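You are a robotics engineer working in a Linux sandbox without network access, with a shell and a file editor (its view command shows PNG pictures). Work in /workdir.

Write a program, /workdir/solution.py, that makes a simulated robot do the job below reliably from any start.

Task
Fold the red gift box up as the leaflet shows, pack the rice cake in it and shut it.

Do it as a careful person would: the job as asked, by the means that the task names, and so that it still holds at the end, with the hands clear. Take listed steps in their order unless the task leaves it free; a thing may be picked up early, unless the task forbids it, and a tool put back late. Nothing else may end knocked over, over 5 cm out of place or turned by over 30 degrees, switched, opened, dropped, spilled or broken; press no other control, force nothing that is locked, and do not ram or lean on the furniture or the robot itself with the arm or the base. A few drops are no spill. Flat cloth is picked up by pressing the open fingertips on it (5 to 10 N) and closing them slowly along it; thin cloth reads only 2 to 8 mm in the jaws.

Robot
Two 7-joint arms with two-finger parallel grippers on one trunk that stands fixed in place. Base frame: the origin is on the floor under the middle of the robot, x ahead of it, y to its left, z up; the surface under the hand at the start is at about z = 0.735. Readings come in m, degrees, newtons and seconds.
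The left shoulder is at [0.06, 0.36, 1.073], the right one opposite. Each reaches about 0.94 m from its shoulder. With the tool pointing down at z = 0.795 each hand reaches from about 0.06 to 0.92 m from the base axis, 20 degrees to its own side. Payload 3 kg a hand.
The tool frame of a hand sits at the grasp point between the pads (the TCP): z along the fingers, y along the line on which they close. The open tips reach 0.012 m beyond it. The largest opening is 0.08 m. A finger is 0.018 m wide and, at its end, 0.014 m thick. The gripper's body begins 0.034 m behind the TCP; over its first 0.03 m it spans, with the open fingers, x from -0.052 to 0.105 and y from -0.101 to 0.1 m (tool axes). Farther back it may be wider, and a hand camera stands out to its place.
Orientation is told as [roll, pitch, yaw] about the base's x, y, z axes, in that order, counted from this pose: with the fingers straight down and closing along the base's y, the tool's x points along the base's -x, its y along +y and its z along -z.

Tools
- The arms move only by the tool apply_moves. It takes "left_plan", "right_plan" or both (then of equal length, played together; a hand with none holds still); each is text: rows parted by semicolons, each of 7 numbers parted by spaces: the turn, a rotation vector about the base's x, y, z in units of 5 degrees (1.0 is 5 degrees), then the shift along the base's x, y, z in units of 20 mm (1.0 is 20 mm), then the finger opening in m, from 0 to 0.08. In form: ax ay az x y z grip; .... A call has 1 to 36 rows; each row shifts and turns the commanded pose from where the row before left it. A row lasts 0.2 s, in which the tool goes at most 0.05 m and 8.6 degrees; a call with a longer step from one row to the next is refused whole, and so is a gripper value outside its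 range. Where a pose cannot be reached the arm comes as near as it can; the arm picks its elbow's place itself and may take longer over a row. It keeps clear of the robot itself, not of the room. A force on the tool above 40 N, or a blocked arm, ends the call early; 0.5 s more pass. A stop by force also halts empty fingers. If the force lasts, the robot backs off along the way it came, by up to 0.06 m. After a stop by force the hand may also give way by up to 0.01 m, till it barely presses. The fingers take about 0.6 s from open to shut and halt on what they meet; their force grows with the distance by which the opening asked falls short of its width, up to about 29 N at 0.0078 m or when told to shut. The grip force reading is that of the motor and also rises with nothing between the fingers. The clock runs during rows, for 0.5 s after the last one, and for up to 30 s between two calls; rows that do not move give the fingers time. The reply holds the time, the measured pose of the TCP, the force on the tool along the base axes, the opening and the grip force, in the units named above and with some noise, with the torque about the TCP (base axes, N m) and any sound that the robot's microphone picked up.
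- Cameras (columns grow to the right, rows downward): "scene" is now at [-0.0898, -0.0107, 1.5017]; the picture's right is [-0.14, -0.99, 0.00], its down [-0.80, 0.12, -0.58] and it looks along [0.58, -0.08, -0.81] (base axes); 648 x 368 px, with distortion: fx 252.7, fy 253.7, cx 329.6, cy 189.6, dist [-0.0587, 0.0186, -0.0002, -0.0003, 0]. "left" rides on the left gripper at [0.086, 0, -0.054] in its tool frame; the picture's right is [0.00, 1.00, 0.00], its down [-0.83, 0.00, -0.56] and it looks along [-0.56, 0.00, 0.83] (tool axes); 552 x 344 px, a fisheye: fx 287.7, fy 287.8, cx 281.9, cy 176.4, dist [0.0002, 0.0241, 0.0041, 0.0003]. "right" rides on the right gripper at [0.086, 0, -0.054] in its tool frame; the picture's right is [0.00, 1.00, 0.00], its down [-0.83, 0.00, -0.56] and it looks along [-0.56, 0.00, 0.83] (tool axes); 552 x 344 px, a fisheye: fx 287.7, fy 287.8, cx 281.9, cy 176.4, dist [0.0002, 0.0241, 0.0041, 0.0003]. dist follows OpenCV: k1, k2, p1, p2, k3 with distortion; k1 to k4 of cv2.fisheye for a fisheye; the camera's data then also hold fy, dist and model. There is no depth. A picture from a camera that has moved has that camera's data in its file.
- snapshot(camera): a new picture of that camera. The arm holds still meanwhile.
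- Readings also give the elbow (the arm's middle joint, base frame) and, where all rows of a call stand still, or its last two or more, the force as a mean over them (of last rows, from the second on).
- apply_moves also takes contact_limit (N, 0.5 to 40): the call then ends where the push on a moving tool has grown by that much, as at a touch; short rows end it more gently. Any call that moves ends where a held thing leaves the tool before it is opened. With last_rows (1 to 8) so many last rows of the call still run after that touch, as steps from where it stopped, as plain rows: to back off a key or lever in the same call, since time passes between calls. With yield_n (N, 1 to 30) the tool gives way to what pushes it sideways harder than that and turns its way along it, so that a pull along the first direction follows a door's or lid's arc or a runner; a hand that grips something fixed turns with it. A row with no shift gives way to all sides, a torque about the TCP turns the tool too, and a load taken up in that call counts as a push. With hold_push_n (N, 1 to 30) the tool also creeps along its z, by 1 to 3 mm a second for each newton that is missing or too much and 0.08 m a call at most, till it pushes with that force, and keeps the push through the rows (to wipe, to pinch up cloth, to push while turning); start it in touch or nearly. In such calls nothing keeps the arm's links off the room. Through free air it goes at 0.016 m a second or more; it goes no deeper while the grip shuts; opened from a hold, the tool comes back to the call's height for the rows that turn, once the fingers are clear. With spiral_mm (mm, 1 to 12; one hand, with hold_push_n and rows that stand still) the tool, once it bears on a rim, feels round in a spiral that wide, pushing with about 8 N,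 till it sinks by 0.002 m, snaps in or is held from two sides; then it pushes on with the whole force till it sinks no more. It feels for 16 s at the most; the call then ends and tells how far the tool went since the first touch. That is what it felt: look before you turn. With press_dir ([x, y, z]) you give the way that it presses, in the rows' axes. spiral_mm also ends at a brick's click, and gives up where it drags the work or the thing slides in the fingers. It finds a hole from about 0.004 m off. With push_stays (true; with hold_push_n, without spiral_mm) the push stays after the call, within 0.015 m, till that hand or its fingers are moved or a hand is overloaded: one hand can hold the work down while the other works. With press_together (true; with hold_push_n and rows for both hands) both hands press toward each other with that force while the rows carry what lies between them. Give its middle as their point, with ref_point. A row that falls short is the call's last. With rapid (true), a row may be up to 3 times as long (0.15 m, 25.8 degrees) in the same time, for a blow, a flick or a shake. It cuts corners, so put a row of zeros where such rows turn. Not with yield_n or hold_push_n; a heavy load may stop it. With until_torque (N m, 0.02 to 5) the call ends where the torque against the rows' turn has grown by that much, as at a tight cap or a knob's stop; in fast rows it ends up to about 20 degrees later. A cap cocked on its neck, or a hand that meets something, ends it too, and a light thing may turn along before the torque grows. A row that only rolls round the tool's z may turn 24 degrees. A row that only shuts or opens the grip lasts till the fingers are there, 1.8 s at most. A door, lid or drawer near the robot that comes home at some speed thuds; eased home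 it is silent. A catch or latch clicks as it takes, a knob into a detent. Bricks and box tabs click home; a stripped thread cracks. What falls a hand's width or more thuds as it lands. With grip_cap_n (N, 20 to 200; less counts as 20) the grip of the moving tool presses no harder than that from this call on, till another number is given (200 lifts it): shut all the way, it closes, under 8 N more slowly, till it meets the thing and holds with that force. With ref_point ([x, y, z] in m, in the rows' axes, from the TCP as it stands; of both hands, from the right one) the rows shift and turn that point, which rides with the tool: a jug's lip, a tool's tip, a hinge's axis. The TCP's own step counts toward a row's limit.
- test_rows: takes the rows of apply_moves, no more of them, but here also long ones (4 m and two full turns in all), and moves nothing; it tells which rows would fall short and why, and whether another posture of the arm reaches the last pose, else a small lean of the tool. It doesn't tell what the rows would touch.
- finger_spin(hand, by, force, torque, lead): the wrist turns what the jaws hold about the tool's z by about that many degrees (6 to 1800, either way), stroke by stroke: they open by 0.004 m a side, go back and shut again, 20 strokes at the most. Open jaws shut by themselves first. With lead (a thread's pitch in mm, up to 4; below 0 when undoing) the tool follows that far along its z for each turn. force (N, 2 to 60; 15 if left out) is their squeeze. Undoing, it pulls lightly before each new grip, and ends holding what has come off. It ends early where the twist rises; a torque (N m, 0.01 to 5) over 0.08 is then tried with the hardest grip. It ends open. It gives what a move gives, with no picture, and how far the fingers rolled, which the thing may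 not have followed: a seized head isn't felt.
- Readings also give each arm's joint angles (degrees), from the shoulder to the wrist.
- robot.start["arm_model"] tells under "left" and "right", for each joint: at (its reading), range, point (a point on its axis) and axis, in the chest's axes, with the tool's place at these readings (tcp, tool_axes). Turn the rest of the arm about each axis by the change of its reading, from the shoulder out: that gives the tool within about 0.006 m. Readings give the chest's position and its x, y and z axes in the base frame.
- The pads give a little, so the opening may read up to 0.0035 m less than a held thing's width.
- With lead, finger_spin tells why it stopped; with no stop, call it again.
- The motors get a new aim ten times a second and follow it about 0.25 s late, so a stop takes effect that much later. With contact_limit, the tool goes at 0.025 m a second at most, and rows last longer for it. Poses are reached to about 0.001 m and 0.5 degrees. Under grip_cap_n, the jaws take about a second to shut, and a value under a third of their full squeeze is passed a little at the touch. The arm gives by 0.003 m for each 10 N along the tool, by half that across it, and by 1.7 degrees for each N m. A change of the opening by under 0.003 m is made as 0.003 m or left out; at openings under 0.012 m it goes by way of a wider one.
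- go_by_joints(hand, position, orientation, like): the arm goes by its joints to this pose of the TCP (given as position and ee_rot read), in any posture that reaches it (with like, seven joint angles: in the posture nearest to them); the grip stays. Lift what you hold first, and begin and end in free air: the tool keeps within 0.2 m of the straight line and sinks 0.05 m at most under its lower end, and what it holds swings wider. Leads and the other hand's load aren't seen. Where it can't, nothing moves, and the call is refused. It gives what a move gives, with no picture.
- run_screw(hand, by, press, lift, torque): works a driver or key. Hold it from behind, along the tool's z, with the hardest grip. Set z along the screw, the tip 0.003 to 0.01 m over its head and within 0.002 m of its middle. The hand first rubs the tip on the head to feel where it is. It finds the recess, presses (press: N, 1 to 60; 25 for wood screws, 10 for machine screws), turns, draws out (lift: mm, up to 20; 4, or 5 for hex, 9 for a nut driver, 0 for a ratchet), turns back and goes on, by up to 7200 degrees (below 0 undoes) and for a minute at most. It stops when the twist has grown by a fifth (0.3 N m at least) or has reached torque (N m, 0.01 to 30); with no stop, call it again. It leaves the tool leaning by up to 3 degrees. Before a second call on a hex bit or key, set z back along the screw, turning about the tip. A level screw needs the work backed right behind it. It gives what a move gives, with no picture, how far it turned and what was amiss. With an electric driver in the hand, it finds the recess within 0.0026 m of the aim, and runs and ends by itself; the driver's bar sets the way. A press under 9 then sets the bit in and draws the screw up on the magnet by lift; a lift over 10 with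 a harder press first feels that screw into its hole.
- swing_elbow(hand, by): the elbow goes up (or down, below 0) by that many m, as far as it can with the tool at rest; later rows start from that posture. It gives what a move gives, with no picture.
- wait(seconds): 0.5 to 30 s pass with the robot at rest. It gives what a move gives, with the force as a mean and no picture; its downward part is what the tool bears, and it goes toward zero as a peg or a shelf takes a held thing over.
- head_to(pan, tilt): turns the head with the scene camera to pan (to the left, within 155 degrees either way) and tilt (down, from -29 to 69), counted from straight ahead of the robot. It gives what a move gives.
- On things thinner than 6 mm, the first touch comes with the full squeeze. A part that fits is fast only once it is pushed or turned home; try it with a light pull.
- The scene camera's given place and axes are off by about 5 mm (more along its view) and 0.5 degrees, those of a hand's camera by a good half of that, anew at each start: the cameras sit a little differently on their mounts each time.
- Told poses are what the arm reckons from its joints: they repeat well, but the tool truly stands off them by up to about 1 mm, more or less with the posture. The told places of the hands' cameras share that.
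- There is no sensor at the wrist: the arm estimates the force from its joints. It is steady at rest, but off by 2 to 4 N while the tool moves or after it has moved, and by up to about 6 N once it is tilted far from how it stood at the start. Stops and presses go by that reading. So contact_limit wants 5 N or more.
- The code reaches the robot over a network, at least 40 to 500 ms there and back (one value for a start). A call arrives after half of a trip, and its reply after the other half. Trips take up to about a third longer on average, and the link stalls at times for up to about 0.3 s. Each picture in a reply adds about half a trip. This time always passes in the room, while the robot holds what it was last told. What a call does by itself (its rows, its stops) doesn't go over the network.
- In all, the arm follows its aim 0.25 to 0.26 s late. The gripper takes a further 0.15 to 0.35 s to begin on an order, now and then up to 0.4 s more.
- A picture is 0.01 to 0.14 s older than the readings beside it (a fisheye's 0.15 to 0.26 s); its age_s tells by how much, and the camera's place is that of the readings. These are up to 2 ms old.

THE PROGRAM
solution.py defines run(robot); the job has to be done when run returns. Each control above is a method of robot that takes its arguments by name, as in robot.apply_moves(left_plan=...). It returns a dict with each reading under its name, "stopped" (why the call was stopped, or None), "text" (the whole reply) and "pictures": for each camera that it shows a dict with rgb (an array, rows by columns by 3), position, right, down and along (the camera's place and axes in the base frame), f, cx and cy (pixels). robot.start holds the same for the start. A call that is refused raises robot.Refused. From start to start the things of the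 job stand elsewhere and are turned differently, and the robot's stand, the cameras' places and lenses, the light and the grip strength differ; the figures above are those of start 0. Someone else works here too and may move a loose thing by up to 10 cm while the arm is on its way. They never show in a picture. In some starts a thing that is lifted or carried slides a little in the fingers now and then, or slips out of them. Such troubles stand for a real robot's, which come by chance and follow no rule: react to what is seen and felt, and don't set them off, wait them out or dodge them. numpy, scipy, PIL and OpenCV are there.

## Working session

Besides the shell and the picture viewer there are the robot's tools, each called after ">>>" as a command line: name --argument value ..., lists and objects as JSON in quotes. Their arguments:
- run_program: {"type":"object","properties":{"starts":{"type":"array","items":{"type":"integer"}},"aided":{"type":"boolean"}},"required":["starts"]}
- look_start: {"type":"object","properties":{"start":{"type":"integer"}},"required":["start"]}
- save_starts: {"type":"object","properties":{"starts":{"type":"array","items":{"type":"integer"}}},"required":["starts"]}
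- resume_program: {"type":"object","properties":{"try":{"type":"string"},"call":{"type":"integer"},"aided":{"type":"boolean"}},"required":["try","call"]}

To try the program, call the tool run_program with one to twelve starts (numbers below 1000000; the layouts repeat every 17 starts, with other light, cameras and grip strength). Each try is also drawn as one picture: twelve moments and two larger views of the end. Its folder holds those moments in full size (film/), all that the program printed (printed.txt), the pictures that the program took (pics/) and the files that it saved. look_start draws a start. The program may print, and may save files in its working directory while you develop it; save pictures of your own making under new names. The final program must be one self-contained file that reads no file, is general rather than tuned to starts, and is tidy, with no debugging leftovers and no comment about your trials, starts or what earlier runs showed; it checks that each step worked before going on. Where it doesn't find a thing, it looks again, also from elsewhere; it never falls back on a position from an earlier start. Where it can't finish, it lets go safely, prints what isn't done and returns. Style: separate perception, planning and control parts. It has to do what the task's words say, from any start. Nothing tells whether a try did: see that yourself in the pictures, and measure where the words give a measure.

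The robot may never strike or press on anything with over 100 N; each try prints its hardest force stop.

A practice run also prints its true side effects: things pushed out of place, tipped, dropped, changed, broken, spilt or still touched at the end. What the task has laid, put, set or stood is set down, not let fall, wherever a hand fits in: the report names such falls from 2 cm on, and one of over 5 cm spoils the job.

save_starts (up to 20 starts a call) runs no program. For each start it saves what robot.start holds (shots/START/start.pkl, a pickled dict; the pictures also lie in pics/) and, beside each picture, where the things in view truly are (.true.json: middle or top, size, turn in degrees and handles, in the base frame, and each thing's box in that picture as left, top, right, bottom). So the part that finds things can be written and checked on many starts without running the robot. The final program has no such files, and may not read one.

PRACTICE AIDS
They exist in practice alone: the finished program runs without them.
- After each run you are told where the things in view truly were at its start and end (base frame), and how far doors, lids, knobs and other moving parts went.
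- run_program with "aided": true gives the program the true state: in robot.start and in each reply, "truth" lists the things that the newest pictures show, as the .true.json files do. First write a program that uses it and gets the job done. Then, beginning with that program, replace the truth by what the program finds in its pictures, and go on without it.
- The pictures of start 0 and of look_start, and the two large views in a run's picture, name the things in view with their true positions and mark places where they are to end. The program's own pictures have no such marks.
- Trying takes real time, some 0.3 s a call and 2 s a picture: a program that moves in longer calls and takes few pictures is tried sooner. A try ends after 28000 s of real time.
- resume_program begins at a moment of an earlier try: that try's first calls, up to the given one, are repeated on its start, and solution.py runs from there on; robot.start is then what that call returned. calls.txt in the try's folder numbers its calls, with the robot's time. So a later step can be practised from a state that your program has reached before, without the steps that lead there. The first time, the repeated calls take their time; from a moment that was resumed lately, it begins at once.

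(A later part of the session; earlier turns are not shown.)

```bash
cd /workdir && cat dev/model.py
```

```text
"""Rough offline model (own measurements) of the blank and two floating hands, with the robot's call interface."""
import numpy as np, mujoco, pickle, json, cv2, copy
from scipy.spatial.transform import Rotation as Rot
from scipy.spatial import ConvexHull
import sys; sys.path.insert(0,'/workdir/dev')
from kin import Arm
R0=np.diag([-1.,1,-1])
def V(a): return ' '.join('%.6f'%v for v in np.ravel(a))
def prism(poly,z0,z1): return [(x,y,z) for x,y in poly for z in (z0,z1)]
def rectp(u0,u1,v0,v1): return [(u0,v0),(u1,v0),(u1,v1),(u0,v1)]
def panels():
    P={'floor':(None,None,None,rectp(-46.5,46.5,-98.3,98.3),0)}
    P['F']=('floor',(-46.5,0),(0,1),rectp(-105,-46.5,-95,95),190)
    P['B']=('floor',(46.5,0),(0,-1),rectp(46.5,105.3,-95,95),190)
    P['Lid']=('B',(105.3,0),(0,-1),rectp(105.3,195.1,-87,87),174)
    t=[(195.1,82),(225,82),(234,80),(241,75),(245.5,67),(247,59)]
    P['T']=('Lid',(195.1,0),(0,-1),t+[(u,-v) for u,v in t],164)
    for n,s in (('l',1),('r',-1)):
        ear=[(49.5,95),(49.5,132),(52.5,135),(86.5,135),(102.8,111),(102.8,95)]
        P[n+'fe']=('F',(-76,95*s),(s,0),[(-u,v*s) for u,v in ear],55)
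        P[n+'be']=('B',(76,95*s),(s,0),[(u,v*s) for u,v in ear],55)
        P[n+'w']=('Lid',(150,87*s),(s,0),[(u,v*s) for u,v in [(108,87),(110,99),(116,110),(125,120),(136,128),(148,134),(170,134),(187,87)]],79)
        P[n+'o']=('floor',(0,98.3*s),(s,0),[(u,v*s) for u,v in [(-46,98.3),(46,98.3),(47.3,157.4),(-47.3,157.4)]],93)
        P[n+'t']=(n+'o',(0,157.4*s),(s,0),rectp(-45.5,45.5,157.4*s,164.2*s),86)
        P[n+'i']=(n+'t',(0,164.2*s),(s,0),[(u,v*s) for u,v in [(-43,164.2),(43,164.2),(40.5,221.5),(-40.5,221.5)]],86)
    return P
LONG={'F':'front wall','B':'back wall','Lid':'lid','T':'tuck flap'}
for n,w in (('l','left'),('r','right')):
    LONG.update({n+'fe':w+' front ear',n+'be':w+' back ear',n+'w':w+' lid wing',n+'o':w+' outer wall',n+'t':w+' wall top',n+'i':w+' inner wall'})
def cyl(r,z0,z1,n=12): return [(r*np.cos(a),r*np.sin(a),z) for a in np.arange(n)*2*np.pi/n for z in (z0,z1)]
def boxv(x,y,z): return [(a,b,c) for a in x for b in y for c in z]
HAND={'body':boxv((-17,17),(-97,97),(-34,))+boxv((-20,20),(-101,101),(-39,))+boxv((-21,21),(-97,97),(-95,))+cyl(32,-93,-107),
      'black':boxv((-52,-28),(-17,17),(-48,-88)),
      'cam':[(96+a*0.83-c*0.56*0,b,-60+c) for a,b,c in boxv((-12,12),(-11,11),(-13,15))],
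      'stalk':boxv((25,),(-4.5,4.5),(-86,-95))+boxv((88,),(-4.5,4.5),(-60,-69)),
      'l7':cyl(44,-107,-250)}
def finger(s):
    tip=[(x,y*s,z) for x,z in [(-9,-6),(9,-6),(-9,8.5),(9,8.5),(-8,11),(8,11),(-5.5,12.2),(5.5,12.2)] for y in (1.2,14 if z<9 else 13)]
    sh=boxv((-9,9),(7*s,14*s),(-5,))+boxv((-10.5,10.5),(11*s,26*s),(-25,-34))
    return {'tip':tip,'shank':sh,'pad':boxv((-8.5,8.5),(0,6*s),(-6,11.6))}
class Refused(Exception): pass
class Model:
    Refused=Refused
    def __init__(s,start=0,mu=0.45,my=1.5,seed=0,noise=0.0,arms=True,imp="0.95 0.99",heavy=3,ref=0.005):
        s.rng=np.random.default_rng(seed); s.noise=noise; s.use_arms=arms
        D=pickle.load(open('/workdir/shots/%d/start.pkl'%start,'rb')); th={}
        for c in ('scene','left','right'):
            for t in json.load(open('/workdir/shots/%d/pics/000_%s.true.json'%(start,c)))['things']: th[t['name']]=t
        b=th['red gift box']; s.O=np.array([*b['centre'][:2],0.744]); s.yaw=b['yaw']+90; ck=th['rice cake']
        s.P=P=panels(); s.mesh={}
        def mesh(n,v): s.mesh[n]=np.array(v,float)/1000; return n
        def body(n):
            par,piv,ax,poly,w=P[n]; o=np.array(piv if piv else (0,0),float); po=np.array(P[par][1] if par and P[par][1] else (0,0),float)
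            mesh(n,prism(np.array(poly)-o,-1.4,1.4))
            if par: x='<body gravcomp="GC" name="%s" pos="%s 0"><joint name="%s" axis="%s 0" range="-140 140" armature="2e-6" damping="%g" frictionloss="%g"/>'%(n,V((o-po)/1000),n,V(ax),w*2e-5,w*my*1e-3*0.06)
            else: x='<body gravcomp="GC" name="floor" pos="%s" euler="0 0 %g"><freejoint/>'%(V(s.O+[0,0,0.0014]),s.yaw)
            x+='<geom name="%s" type="mesh" mesh="%s" density="DENS" contype="1" conaffinity="7"/>'%(n,n)
            return x+''.join(body(k) for k in P if P[k][0]==n)+'</body>'
        X=body('floor'); act=''; eq=''
        for h in ('left','right'):
            c=h[0].upper()
            X+='<body name="%s" gravcomp="1"><inertial pos="0 0 0" mass="2" diaginertia=".02 .02 .02"/>'%h
            for i,a in enumerate(np.eye(3)):
                X+='<joint name="%s%d" type="slide" axis="%s" damping="130"/>'%(c,i,V(a)); act+='<position joint="%s%d" kp="3000"/>'%(c,i)
            for i,a in enumerate(np.eye(3)[::-1]):
                X+='<joint name="%s%d" axis="%s" damping="1.6"/>'%(c,i+3,V(a)); act+='<position joint="%s%d" kp="34"/>'%(c,i+3)
            X+='<body name="%stool" quat="0 0 1 0" gravcomp="1">'%c
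            for k,v in HAND.items(): X+='<geom name="%s" type="mesh" mesh="%s" mass="0.001" contype="2" conaffinity="4"/>'%(c+k,mesh(c+k,v))
            for sg,nm in ((1,'+'),(-1,'-')):
                X+='<body name="%sf%s" gravcomp="1"><joint name="%sf%s" type="slide" axis="0 %d 0" range="0 0.04" damping="40" armature="0.2"/>'%(c,nm,c,nm,sg)
                for k,v in finger(sg).items(): X+='<geom name="%s" type="mesh" mesh="%s" mass="0.01" contype="2" conaffinity="4" condim="4"/>'%(c+k+nm,mesh(c+k+nm,v))
                X+='</body>'
            X+='</body></body>'; act+='<position joint="%sf+" kp="15000" forcerange="-64 64"/>'%c; eq+='<joint joint1="%sf+" joint2="%sf-" solref="0.004 1" solimp="0.99 0.999 0.001"/>'%(c,c)
        st={'board':boxv((-125,495),(-275,275),(-9,0)),'table':boxv((-165,560),(-700,600),(-40,-9)),'leaf':boxv((267,271),(-210,210),(0,))+boxv((458,462),(-210,210),(265,))}
        X+='<body name="env" pos="%s" euler="0 0 %g">'%(V(s.O),s.yaw)+''.join('<geom name="%s" type="mesh" mesh="%s" contype="4" conaffinity="0"/>'%(k,mesh(k,v)) for k,v in st.items())+'</body>'
        cake=[(x,23*k*np.cos(a),20.5*k*np.sin(a)) for x,k in ((-71,.55),(-62,1),(62,1),(71,.55)) for a in (np.arange(12)+.5)*np.pi/6]
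        X+='<body name="cake" pos="%s" euler="0 0 %g"><freejoint/><geom name="cake" type="mesh" mesh="%s" mass="0.2" contype="5" conaffinity="7"/></body>'%(V(np.array(ck['centre'])+[0,0,.002]),ck['yaw'],mesh('cake',cake))
        xml='<mujoco><option timestep="0.002" integrator="implicitfast" cone="elliptic" impratio="10"/><default><geom friction="%g 0.003 0.0001" solref="0.004 1" solimp="%s 0.001"/><joint solreflimit="0.004 1" solreffriction="0.004 1" solimpfriction="0.99 0.999 0.001"/></default><asset>%s</asset><worldbody>%s</worldbody><equality>%s</equality><actuator>%s</actuator></mujoco>'%(mu,imp,''.join('<mesh name="%s" vertex="%s"/>'%(k,V(v)) for k,v in s.mesh.items()),X,eq,act)
        xml=xml.replace('GC',str(1-1/heavy)).replace('DENS',str(165*heavy)).replace('0.0001" solref="0.004 1"','0.0001" solref="%g 1"'%ref)
        import re
        for k,v in s.mesh.items():
            if k in('floor','F','B','Lid','lo','ro','lt','rt','board','table') or 'pad' in k:
                xml=xml.replace('type="mesh" mesh="%s"'%k,'type="box" pos="%s" size="%s"'%(V((v.max(0)+v.min(0))/2),V(np.ptp(v,axis=0)/2)))
        s.m=m=mujoco.MjModel.from_xml_string(xml); s.d=d=mujoco.MjData(m)
        s.names=[k for k in P if k!='floor']; s.jid=np.array([m.joint(k).id for k in s.names]); s.qa=m.jnt_qposadr[s.jid]
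        s.My=np.array([P[k][4] for k in s.names])*my*1e-3; s.mx=np.zeros(len(s.names)); s.mn=s.mx.copy(); s.creep=s.mx.copy(); s.latched=set()
        s.cmd={}; s.gap={}; s.arm={}; s.q={}; s.off={}; s.aim={}
        for i,h in enumerate(('left','right')):
            s.cmd[h]=(np.array(D[h+'_position']),Rot.from_euler('xyz',D[h+'_ee_rot'],degrees=True).as_matrix()); s.gap[h]=0.08; s.off[h]=np.zeros(3)
            c=s.coords(h,*s.cmd[h],np.zeros(6)); a=m.jnt_qposadr[m.joint(h[0].upper()+'0').id]; d.qpos[a:a+6]=c; d.qpos[a+6:a+8]=0.04
            d.ctrl[7*i:7*i+7]=[*c,0.04]; s.arm[h]=Arm(h); s.q[h]=np.radians(D[h+'_joint angles'])
        s.gn=[m.geom(i).name for i in range(m.ngeom)]; s.log={}; s.frames=[]; s.heard=[]; s.notes=[]
        s.tris={k:(v,ConvexHull(v).simplices) for k,v in s.mesh.items()}
        s.advance(0.5); s.start=s.reply(None); s.start['arm_model']=D['arm_model']; s.start['chest position']=D['chest position']; s.start['chest axes']=D['chest axes']
    def coords(s,h,p,R,prev):
        e=Rot.from_matrix(R).as_euler('ZYX'); e[0]+=np.round((prev[3]-e[0])/2/np.pi)*2*np.pi
        return np.r_[p+s.off[h],e]
    def creases(s,dt):
        th=np.degrees(s.d.qpos[s.qa]); s.mx=np.maximum(s.mx,th); s.mn=np.minimum(s.mn,th)
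        rest=np.clip(0.52*(s.mx-11),0,None)+np.clip(0.52*(s.mn+11),None,0)+s.creep
        s.creep+=np.where((rest<68)&(s.mx>11),(th-rest)*dt/150,0); rest=np.minimum(rest,68)
        span=np.maximum(np.maximum(s.mx-rest,rest-s.mn*(s.mn<-11)-1e3*(s.mn>=-11)),13)
        k=s.My/np.radians(span)
        for n in 'lr':
            ix=[s.names.index(n+c) for c in 'oti']
            if n not in s.latched and abs(th[ix[0]]-90)<10 and th[ix[1]]+th[ix[2]]>177: s.latched.add(n); s.heard.append('click')
            if n in s.latched: rest[ix]=90; k[ix]=3
        for w in 'FB': s.m.dof_frictionloss[s.m.joint(w).dofadr[0]]=(0.017+0.15*len(s.latched))
        s.m.qpos_spring[s.qa]=np.radians(rest); s.m.jnt_stiffness[s.jid]=k
    def force(s,h):
        i=0 if h=='left' else 7; a=s.m.jnt_qposadr[s.m.joint(h[0].upper()+'0').id]; v=s.m.jnt_dofadr[s.m.joint(h[0].upper()+'0').id]
        return s.d.qfrc_constraint[v:v+3].copy()
    def advance(s,t,path=None,limit=None):
        d=s.d; f6=np.zeros(6); n=int(round(t/0.02)); f0={h:s.force(h) for h in s.cmd}
        for j in range(n):
            if path:
                for i,h in enumerate(('left','right')):
                    if h in path:
                        a,b,g=path[h]; d.ctrl[7*i:7*i+6]=a+(b-a)*(j+1)/n; s.gap[h]=g
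            for i,h in enumerate(('left','right')):
                g=s.gap[h]/2 if s.gap[h]>0 else -0.005; d.ctrl[7*i+6]+=np.clip(g-d.ctrl[7*i+6],-0.0013,0.0013)
            s.creases(0.02); mujoco.mj_step(s.m,d,10)
            tot={}
            for k in range(d.ncon):
                a,b=sorted((s.gn[d.contact.geom1[k]].replace('pad','tip'),s.gn[d.contact.geom2[k]].replace('pad','tip')))
                if 'board' in (a,b) and (a in s.P or b in s.P or 'cake' in (a,b)) or (a,b)==('cake','table'): continue
                mujoco.mj_contactForce(s.m,d,k,f6); tot[a+'/'+b]=tot.get(a+'/'+b,0)+f6[0]
            for k,v in tot.items(): s.log[k]=max(s.log.get(k,0),v)
            for h in s.cmd:
                f=s.force(h)
                if path and np.linalg.norm(f)>40 and np.linalg.norm(f0[h])<=40: return 'force on the tool passed its limit (%s hand)'%h
                if path and limit and h in path and np.linalg.norm(f-f0[h])>limit: return 'contact (%s hand)'%h
    def pose(s,h):
        b=s.d.body(h); return b.xpos-s.off[h],b.xmat.reshape(3,3).copy()
    def capsules(s,h):
        p,R,P,A=s.arm[h].fk(s.q[h]); w=P[4]; top=p-R[:,2]*0.207
        return [(P[0],P[2],.07),(P[2],P[3],.07),(P[3],P[3]+(w-P[3])*.45,.065),(P[3]+(w-P[3])*.45+A[5]*.05,w+A[5]*.07,.045),(w-A[5]*.0,w+A[5]*.08,.052),(w,top,.052),(top-R[:,2]*.01,p-R[:,2]*.14,.046)]
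    def track(s):
        for h in s.cmd:
            if not s.use_arms: continue
            a=s.arm[h]; p,R=s.cmd[h]; q=s.q[h]
            _,_,P,A=a.fk(q); J=np.vstack([np.cross(A,p-P).T,A.T]); nv=np.linalg.svd(J)[2][-1]
            x=(q-a.rng.mean(1))/(np.ptp(a.rng,axis=1)/2); g=-np.sign(x)*np.abs(x)**7*0.5; g[2]-=0.05*q[2]
            q,e=a.ik(p,R@R0,np.clip(q+nv*np.clip(nv@g,-.06,.06),*a.rng.T),30); s.q[h]=q
            if e>1e-3: s.log['!reach'+h[0]]=max(s.log.get('!reach'+h[0],0),e*1000)
            mg=np.degrees(np.minimum(q-a.rng[:,0],a.rng[:,1]-q))
            if mg.min()<3: s.log['!q%d%s'%(mg.argmin()+1,h[0])]=1
        G=[[s.m.geom(c+k).id for k in ['body','black','cam','l7','shank+','shank-']] for c in 'LR']
        if np.linalg.norm(s.cmd['left'][0]-s.cmd['right'][0])<0.45:
            dist,i,j=min((mujoco.mj_geomDistance(s.m,s.d,i,j,0.03,None),i,j) for i in G[0] for j in G[1])
            if dist<0.012 and dist!=0: k='!'+s.gn[i]+'/'+s.gn[j]; s.log[k]=min(s.log.get(k,99),dist*1000)
        if s.use_arms:
            t=np.linspace(0,1,7)[:,None]; S=[]
            for h in s.cmd:
                C=s.capsules(h); S.append((np.vstack([a+(b-a)*t for a,b,r in C]),np.repeat([r for a,b,r in C],7)))
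            dist=(np.linalg.norm(S[0][0][:,None]-S[1][0][None],axis=2)-S[0][1][:,None]-S[1][1][None]).min()
            if dist<0.015: s.log['!arms']=min(s.log.get('!arms',99),dist*1000)
            B=Rot.from_euler('z',s.yaw,degrees=True).as_matrix()
            for h,(pts,r) in zip('lr',S):
                L=(pts-s.O)@B; e=np.clip((L[:,0]-.267)*.585+L[:,2]*.811,0,.327)
                dd=np.sqrt((L[:,0]-.267-e*.585)**2+(L[:,2]-e*.811)**2+np.clip(np.abs(L[:,1])-.21,0,None)**2)-r
                if dd.min()<0.012: s.log['!leaf'+h]=min(s.log.get('!leaf'+h,99),dd.min()*1000)
    def apply_moves(s,left_plan=None,right_plan=None,contact_limit=None,**kw):
        s.log={}; s.heard=[]; rows={h:[np.array(r.split(),float) for r in p.split(';')] for h,p in (('left',left_plan),('right',right_plan)) if p}
        n=len(next(iter(rows.values()))); assert n<=36 and all(len(r)==n for r in rows.values()); stop=None; k3=3 if kw.get('rapid') else 1
        for h in rows:
            for r in rows[h]:
                if np.linalg.norm(r[:3])*5>8.6*k3 or np.linalg.norm(r[3:6])*20>50*k3 or not 0<=r[6]<=0.08: raise Refused('step too long %s'%r)
        for k in range(n):
            path={}; T=0.2
            for h in rows:
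                r=rows[h][k]; i=0 if h=='left' else 7; p,R=s.cmd[h]
                s.cmd[h]=(p+r[3:6]*.02,Rot.from_rotvec(r[:3]*5,degrees=True).as_matrix()@R)
                if s.noise: w=min(1,np.linalg.norm(r[3:6])*20/60); s.off[h]=s.off[h]*np.sqrt(1-w)+np.sqrt(w)*s.rng.normal(0,s.noise/1000,3)
                path[h]=(s.d.ctrl[i:i+6].copy(),s.coords(h,*s.cmd[h],s.d.ctrl[i:i+6]),r[6])
                if contact_limit: T=max(T,np.linalg.norm(r[3:6])*.02/.025)
            if all(np.abs(rows[h][k][:6]).max()<1e-6 for h in rows): T=max([T]+[abs(rows[h][k][6]-s.gap[h])/.13+.1 for h in rows])
            stop=s.advance(T,path,contact_limit)
            if stop:
                stop='stopped in row %d: %s'%(k+1,stop)
                for h in rows:
                    i=0 if h=='left' else 7; s.cmd[h]=s.pose(h); s.d.ctrl[i:i+6]=s.coords(h,*s.cmd[h],s.d.ctrl[i:i+6])
                break
            s.track()
            if s.film: s.frames.append(s.shapes())
        s.advance(0.3); s.d.time+=0.5
        return s.reply(stop)
    film=False
    def wait(s,seconds): s.log={}; s.advance(seconds); return s.reply(None)
    def snapshot(s,camera): s.log={}; s.d.time+=0.1; r=s.reply(None); r['pictures']={camera:{'rgb':np.zeros((4,4,3),np.uint8)}}; return r
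    def head_to(s,**k): s.d.time+=1; return s.reply(None)
    def reply(s,stop):
        r={'stopped':stop,'time_s':s.d.time,'pictures':{}}
        for i,h in enumerate(('left','right')):
            p,R=s.pose(h); a=s.m.jnt_qposadr[s.m.joint(h[0].upper()+'f+').id]
            r.update({h+'_position':p.tolist(),h+'_ee_rot':Rot.from_matrix(R).as_euler('xyz',degrees=True).tolist(),h+'_force':s.force(h).tolist(),h+'_finger_gap':float(s.d.qpos[a:a+2].sum()),h+'_grip_force':abs(s.d.actuator_force[7*i+6])/2,h+'_joint angles':np.degrees(s.q[h]).tolist()})
        T=[]
        for b,n,o in (('floor','red gift box',-90),('cake','rice cake',0)):
            M=s.d.body(b).xmat.reshape(3,3); T.append({'name':n,'centre':s.d.body(b).xpos.tolist(),'yaw':np.degrees(np.arctan2(M[1,0],M[0,0]))+o,'tilt':round(np.degrees(np.arccos(min(1,M[2,2]))))})
        r['truth']=T+[{'name':'red gift box '+LONG[k],'now':np.degrees(s.d.qpos[a])} for k,a in zip(s.names,s.qa)]
        r['text']='model: '+' '.join('%s=%.0f'%kv for kv in sorted(s.log.items()) if kv[1]>0.3 or kv[0][0]=='!')+(' heard: a click' if s.heard else '')
        return r
    def shapes(s):
        out=[]
        for k,(v,tr) in s.tris.items():
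            b=s.d.body(s.m.geom(k).bodyid[0]); out.append((k,v@b.xmat.reshape(3,3).T+b.xpos,tr))
        return out
    def view(s,shapes,az,el,c=(0,0,.06),W=420,H=330,scale=800):
        a,e=np.radians([az+s.yaw,el]); f=np.array([np.cos(a)*np.cos(e),np.sin(a)*np.cos(e),-np.sin(e)]); r=np.array([np.sin(a),-np.cos(a),0]); dn=np.cross(f,r)
        C=s.d.body('floor').xpos+Rot.from_euler('z',s.yaw,degrees=True).apply(c); im=np.full((H,W,3),235,np.uint8); zb=np.full((H,W),9.,np.float32); idb=np.zeros((H,W),np.int16)
        for gi,(k,v,tr) in enumerate(shapes):
            col=(60,60,220) if k in s.P else (60,170,60) if k=='cake' else (140,190,220) if k=='board' else (90,110,150) if k=='table' else (240,240,240) if k=='leaf' else (70,70,70) if k[1:4] in('pad','tip','bla','cam','sta') else (240,200,170) if k[0]=='L' else (170,230,240)
            if k[1:] in('fe','be','w','i') or k=='T': col=(110,120,250)
            q=(v-C)@np.array([r,dn,f]).T; px=q[:,:2]*scale+[W/2,H/2]
            for t in tr:
                n=np.cross(q[t[1]]-q[t[0]],q[t[2]]-q[t[0]]); n/=np.linalg.norm(n)+1e-15
                if n@(q[t[0]]-q.mean(0))<0: n=-n
                if n[2]>-0.01: continue
                x0,y0=np.clip(np.floor(px[t].min(0)).astype(int),0,[W,H]); x1,y1=np.clip(np.ceil(px[t].max(0)).astype(int)+1,0,[W,H])
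                if x1<=x0 or y1<=y0: continue
                mk=np.zeros((y1-y0,x1-x0),np.uint8); cv2.fillConvexPoly(mk,np.round((px[t]-[x0,y0])*16).astype(np.int32),1,shift=4)
                z=q[t[0],2]-(n[0]*(np.arange(x0,x1)[None]-px[t[0],0])+n[1]*(np.arange(y0,y1)[:,None]-px[t[0],1]))/scale/n[2]; z=np.clip(z,q[t,2].min(),q[t,2].max())
                mk=(mk>0)&(z<zb[y0:y1,x0:x1]); zb[y0:y1,x0:x1][mk]=z[mk]; idb[y0:y1,x0:x1][mk]=gi+1
                im[y0:y1,x0:x1][mk]=np.array(col)*(0.55+0.45*abs(n@[.3,.6,.74]))
        im[1:,1:][(idb[1:,1:]!=idb[:-1,1:])|(idb[1:,1:]!=idb[1:,:-1])]=30
        return im
    def state(s): return copy.deepcopy({k:getattr(s,k) for k in('d','mx','mn','creep','latched','cmd','gap','q','off')})
    def restore(s,st):
        for k,v in copy.deepcopy(st).items(): setattr(s,k,v)
```

View /workdir/start0/pics/000_scene.png

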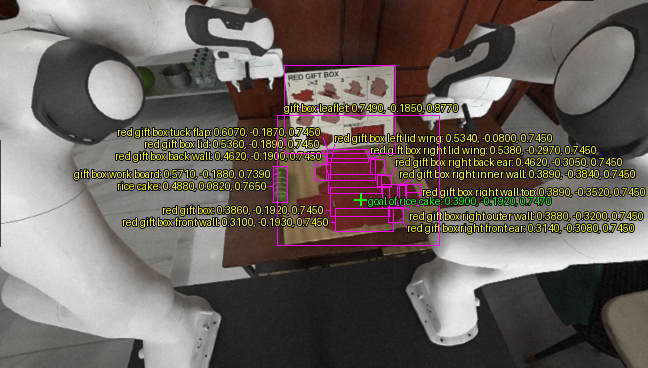

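```bash
cd /workdir && ls runs/022_start1/pics runs/018_start1/pics && cat shots/1/pics/000_scene.true.json | head -c 5000; cat dev/rect.py; cat dev/mont.py; cat dev/kin.py
```

```text
runs/018_start1/pics:
000_left.json
000_left.png
000_right.json
000_right.png
000_scene.json
000_scene.png
012_scene.json
012_scene.png
013_left.json
013_left.png
014_right.json
014_right.png
021_scene.json
021_scene.png
022_left.json
022_left.png
023_right.json
023_right.png
025_scene.json
025_scene.png
026_left.json
026_left.png
027_right.json
027_right.png
032_right.json
032_right.png
036_scene.json
036_scene.png
037_left.json
037_left.png
038_right.json
038_right.png
043_scene.json
043_scene.png
044_left.json
044_left.png
045_right.json
045_right.png
053_scene.json
053_scene.png
054_left.json
054_left.png
055_right.json
055_right.png

runs/022_start1/pics:
062_left.json
062_left.png
066_scene.json
066_scene.png
068_scene.json
068_scene.png
069_left.json
069_left.png
070_right.json
070_right.png
{"time_s": 0.0, "things": [{"name": "red gift box", "centre": [0.425, -0.085, 0.745], "size": [0.196, 0.093, 0.003], "yaw": -91.0, "tilt": 0, "foot_top_z": [0.744, 0.747], "box": [357, 193, 412, 225]}, {"name": "rice cake", "centre": [0.563, 0.227, 0.761], "size": [0.142, 0.046, 0.041], "yaw": 50.0, "tilt": 6, "foot_top_z": [0.733, 0.788], "box": [299, 152, 326, 178]}, {"name": "red gift box inside", "top": [0.429, -0.085, 0.747], "size": [0.152, 0.066], "yaw": -91.0}, {"name": "red gift box right lid wing", "centre": [0.574, -0.195, 0.745], "handles": [[0.583, -0.216, 0.745]], "moves": "turns", "axis": [-1.0, 0.01, 0.0], "pivot": [0.573, -0.173, 0.745], "now": 0.0, "shut_open": [90.0, 0.0], "box": [409, 174, 422, 190]}, {"name": "red gift box right back ear", "centre": [0.499, -0.201, 0.745],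 "handles": [[0.495, -0.215, 0.745]], "moves": "turns", "axis": [-1.0, 0.01, 0.0], "pivot": [0.501, -0.181, 0.745], "now": 0.0, "shut_open": [90.0, 0.0], "box": [411, 190, 423, 204]}, {"name": "red gift box right wall top", "centre": [0.424, -0.246, 0.745], "moves": "turns", "axis": [-1.0, 0.01, 0.0], "pivot": [0.424, -0.242, 0.745], "now": -0.0, "shut_open": [90.0, 0.0], "box": [427, 207, 430, 227]}, {"name": "red gift box right inner wall", "centre": [0.423, -0.278, 0.745], "handles": [[0.423, -0.299, 0.745]], "moves": "turns", "axis": [-1.0, 0.01, 0.0], "pivot": [0.424, -0.249, 0.745], "now": -0.0, "shut_open": [90.0, 0.0], "box": [429, 206, 447, 229]}, {"name": "red gift box right outer wall", "centre": [0.424, -0.213, 0.745], "moves": "turns", "axis": [-1.0, 0.01, 0.0], "pivot": [0.424, -0.183, 0.745], "now": 0.0, "shut_open": [90.0, 0.0], "box": [411, 202, 428, 228]}, {"name": "red gift box lid", "centre": [0.576, -0.086, 0.745], "moves": "turns", "axis": [-0.01, -1.0, 0.0], "pivot": [0.531, -0.086, 0.745], "now": -0.0, "shut_open": [90.0, 0.0], "box": [365, 166, 410, 190]}, {"name": "gift box leaflet", "centre": [0.789, -0.089, 0.877], "size": [0.42, 0.193, 0.265], "yaw": -91.0, "tilt": 0, "foot_top_z": [0.744, 1.009], "box": [343, 76, 456, 165]}, {"name": "red gift box back wall", "centre": [0.501, -0.086, 0.745], "moves": "turns", "axis": [-0.01, -1.0, 0.0], "pivot": [0.472, -0.085, 0.745], "now": -0.0, "shut_open": [90.0, 0.0], "box": [361, 182, 411, 202]}, {"name": "gift box work board", "centre": [0.61, -0.087, 0.739], "size": [0.55, 0.62, 0.009], "yaw": -91.0, "tilt": 0, "foot_top_z": [0.735, 0.744], "box": [304, 117, 463, 257]}, {"name": "red gift box tuck flap", "centre": [0.646, -0.087, 0.745], "handles": [[0.665, -0.087, 0.745]], "moves": "turns", "axis":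 [-0.01, -1.0, 0.0], "pivot": [0.62, -0.087, 0.745], "now": -0.0, "shut_open": [90.0, 0.0], "box": [370, 158, 409, 173]}, {"name": "red gift box right front ear", "centre": [0.35, -0.199, 0.745], "handles": [[0.353, -0.214, 0.745]], "moves": "turns", "axis": [-1.0, 0.01, 0.0], "pivot": [0.348, -0.179, 0.745], "now": -0.0, "shut_open": [90.0, 0.0], "box": [410, 224, 422, 239]}, {"name": "red gift box left inner wall", "centre": [0.427, 0.108, 0.745], "handles": [[0.427, 0.129, 0.745]], "moves": "turns", "axis": [1.0, -0.01, 0.0], "pivot": [0.427, 0.079, 0.745], "now": -0.0, "shut_open": [90.0, 0.0], "box": [324, 189, 343, 209]}, {"name": "red gift box left lid wing", "centre": [0.576, 0.022, 0.745], "handles": [[0.585, 0.042, 0.745]], "moves": "turns", "axis": [1.0, -0.01, 0.0], "pivot": [0.575, 0.001, 0.745], "now": 0.0, "shut_open": [90.0, 0.0], "box": [354, 167, 368, 182]}]}import json,cv2,numpy as np,sys
def project(c,P):
    d=P-np.array(c['position']); x=d@np.array(c['right']); y=d@np.array(c['down']); z=d@np.array(c['along'])
    k=c['dist']
    if c.get('model')=='fisheye':
        r=np.hypot(x,y); th=np.arctan2(r,z); t2=th*th
        s=th*(1+t2*(k[0]+t2*(k[1]+t2*(k[2]+t2*k[3]))))/np.maximum(r,1e-9)
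        a,b=x*s,y*s
    else:
        x,y=x/z,y/z; r2=x*x+y*y; s=1+r2*(k[0]+r2*(k[1]+r2*k[4]))
        a=x*s+2*k[2]*x*y+k[3]*(r2+2*x*x); b=y*s+k[2]*(r2+2*y*y)+2*k[3]*x*y
    return np.stack([c['f']*a+c['cx'],c['fy']*b+c['cy']],-1)
def rect(f,O,yaw,ur,vr,k,z=0.7468,grid=10):
    c=json.load(open(f+'.json')); im=cv2.imread(f+'.png')
    u=np.arange(ur[1],ur[0],-1/k); v=np.arange(vr[1],vr[0],-1/k)
    U,V=np.meshgrid(u,v,indexing='ij'); a=np.radians(yaw)
    P=np.stack([O[0]+(U*np.cos(a)-V*np.sin(a))/1000,O[1]+(U*np.sin(a)+V*np.cos(a))/1000,U*0+z],-1)
    m=project(c,P).astype(np.float32); o=cv2.remap(im,m[...,0],m[...,1],cv2.INTER_CUBIC)
    o=np.clip(o*1.4,0,255).astype(np.uint8)
    for g in range(int(np.ceil(ur[0]/grid))*grid,ur[1],grid):
        for h in range(int(np.ceil(vr[0]/grid))*grid,vr[1],grid):
            cv2.circle(o,(int((vr[1]-h)*k),int((ur[1]-g)*k)),1,(255,255,0),-1)
        if g%(2*grid)==0: cv2.putText(o,str(g),(0,int((ur[1]-g)*k)+4),0,0.4,(255,255,255))
    for h in range(int(np.ceil(vr[0]/grid))*grid,vr[1],grid):
        if h%(2*grid)==0: cv2.putText(o,str(h),(int((vr[1]-h)*k)-14,12),0,0.4,(255,255,255))
    return o
if __name__=='__main__':
    a=rect('runs/003_start1/pics/018_right',(0.425,-0.085),-1,(-115,115),(-235,-70),4.5)
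    b=rect('runs/003_start1/pics/020_right',(0.425,-0.085),-1,(30,260),(-150,10),4.5)
    cv2.imwrite('dev/a.png',np.hstack([a,b]))
import sys,cv2,numpy as np,glob
# usage: mont.py out cols scale rot files...
out,cols,sc,rot=sys.argv[1],int(sys.argv[2]),float(sys.argv[3]),int(sys.argv[4])
ims=[]
for f in sys.argv[5:]:
    im=cv2.imread(f)
    if rot and 'scene' not in f: im=im[::-1,::-1].copy()
    im=cv2.resize(im,None,fx=sc,fy=sc,interpolation=cv2.INTER_CUBIC)
    cv2.putText(im,f.split('/')[-1][:-4],(4,14),0,0.5,(0,255,255),1)
    ims.append(im)
H=max(i.shape[0] for i in ims);W=max(i.shape[1] for i in ims)
ims=[cv2.copyMakeBorder(i,0,H-i.shape[0],0,W-i.shape[1],0) for i in ims]
while len(ims)%cols: ims.append(ims[0]*0)
cv2.imwrite(out,np.vstack([np.hstack(ims[i:i+cols]) for i in range(0,len(ims),cols)]))
import numpy as np, pickle
from scipy.spatial.transform import Rotation as Rot
D=pickle.load(open('/workdir/shots/1/start.pkl','rb'))
CH=np.array(D['chest position'])
class Arm:
    def __init__(s,h):
        m=D['arm_model'][h]; s.h=h
        s.at=np.radians(m['at']); s.rng=np.radians(m['range']); s.pt=np.array(m['point'])+CH
        s.ax=np.array(m['axis']); s.ax/=np.linalg.norm(s.ax,axis=1)[:,None]
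        s.tcp=np.array(m['tcp'])+CH; s.Rt=np.array(m['tool_axes']).T
    def fk(s,q):
        R=np.eye(3);t=np.zeros(3);P=[];A=[]
        for i in range(7):
            P.append(R@s.pt[i]+t);A.append(R@s.ax[i])
            a=s.ax[i];d=q[i]-s.at[i];K=np.array([[0,-a[2],a[1]],[a[2],0,-a[0]],[-a[1],a[0],0]])
            Ri=np.eye(3)+np.sin(d)*K+(1-np.cos(d))*K@K
            t=R@(s.pt[i]-Ri@s.pt[i])+t;R=R@Ri
        return R@s.tcp+t,R@s.Rt,np.array(P),np.array(A)
    def ik(s,p,R,q,it=60):
        q=q.copy()
        for _ in range(it):
            pp,RR,P,A=s.fk(q)
            e=np.r_[p-pp,0.3*Rot.from_matrix(R@RR.T).as_rotvec()]
            if np.linalg.norm(e)<1e-5: break
            J=np.vstack([np.cross(A,pp-P).T,0.3*A.T])
            dq=J.T@np.linalg.solve(J@J.T+1e-5*np.eye(6),e)
            q=np.clip(q+dq*min(1,0.2/np.abs(dq).max()),s.rng[:,0],s.rng[:,1])
        return q,np.linalg.norm(e)
if __name__=='__main__':
    np.set_printoptions(precision=0,suppress=True,linewidth=200)
    R0=np.diag([-1.,1,-1]);a=Arm('right')
    ry=lambda d:Rot.from_euler('y',d,degrees=True).as_matrix()
    rz=lambda d:Rot.from_euler('z',d,degrees=True).as_matrix()
    for p in [(0.33,-0.11,0.76),(0.27,-0.25,0.76),(0.42,-0.2,0.76)]:
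        q,_=a.ik(np.array(p),rz(90)@R0,a.at)
        print(p)
        for t in range(0,61,15):
            q,e=a.ik(np.array(p),ry(-t)@rz(90)@R0,q);print('  ',t,np.degrees(q),round(e,4))
```

```bash
cd /workdir && ls pics | head -60; python3 dev/mont.py dev/a.png 3 1 1 runs/018_start1/pics/02[1-3]*.png runs/018_start1/pics/04[3-5]*.png runs/022_start1/pics/068*.png runs/022_start1/pics/069*.png runs/022_start1/pics/070*.png; grep -l leaflet -r dev/*.py | head
```

```text
dev/t1.py
```

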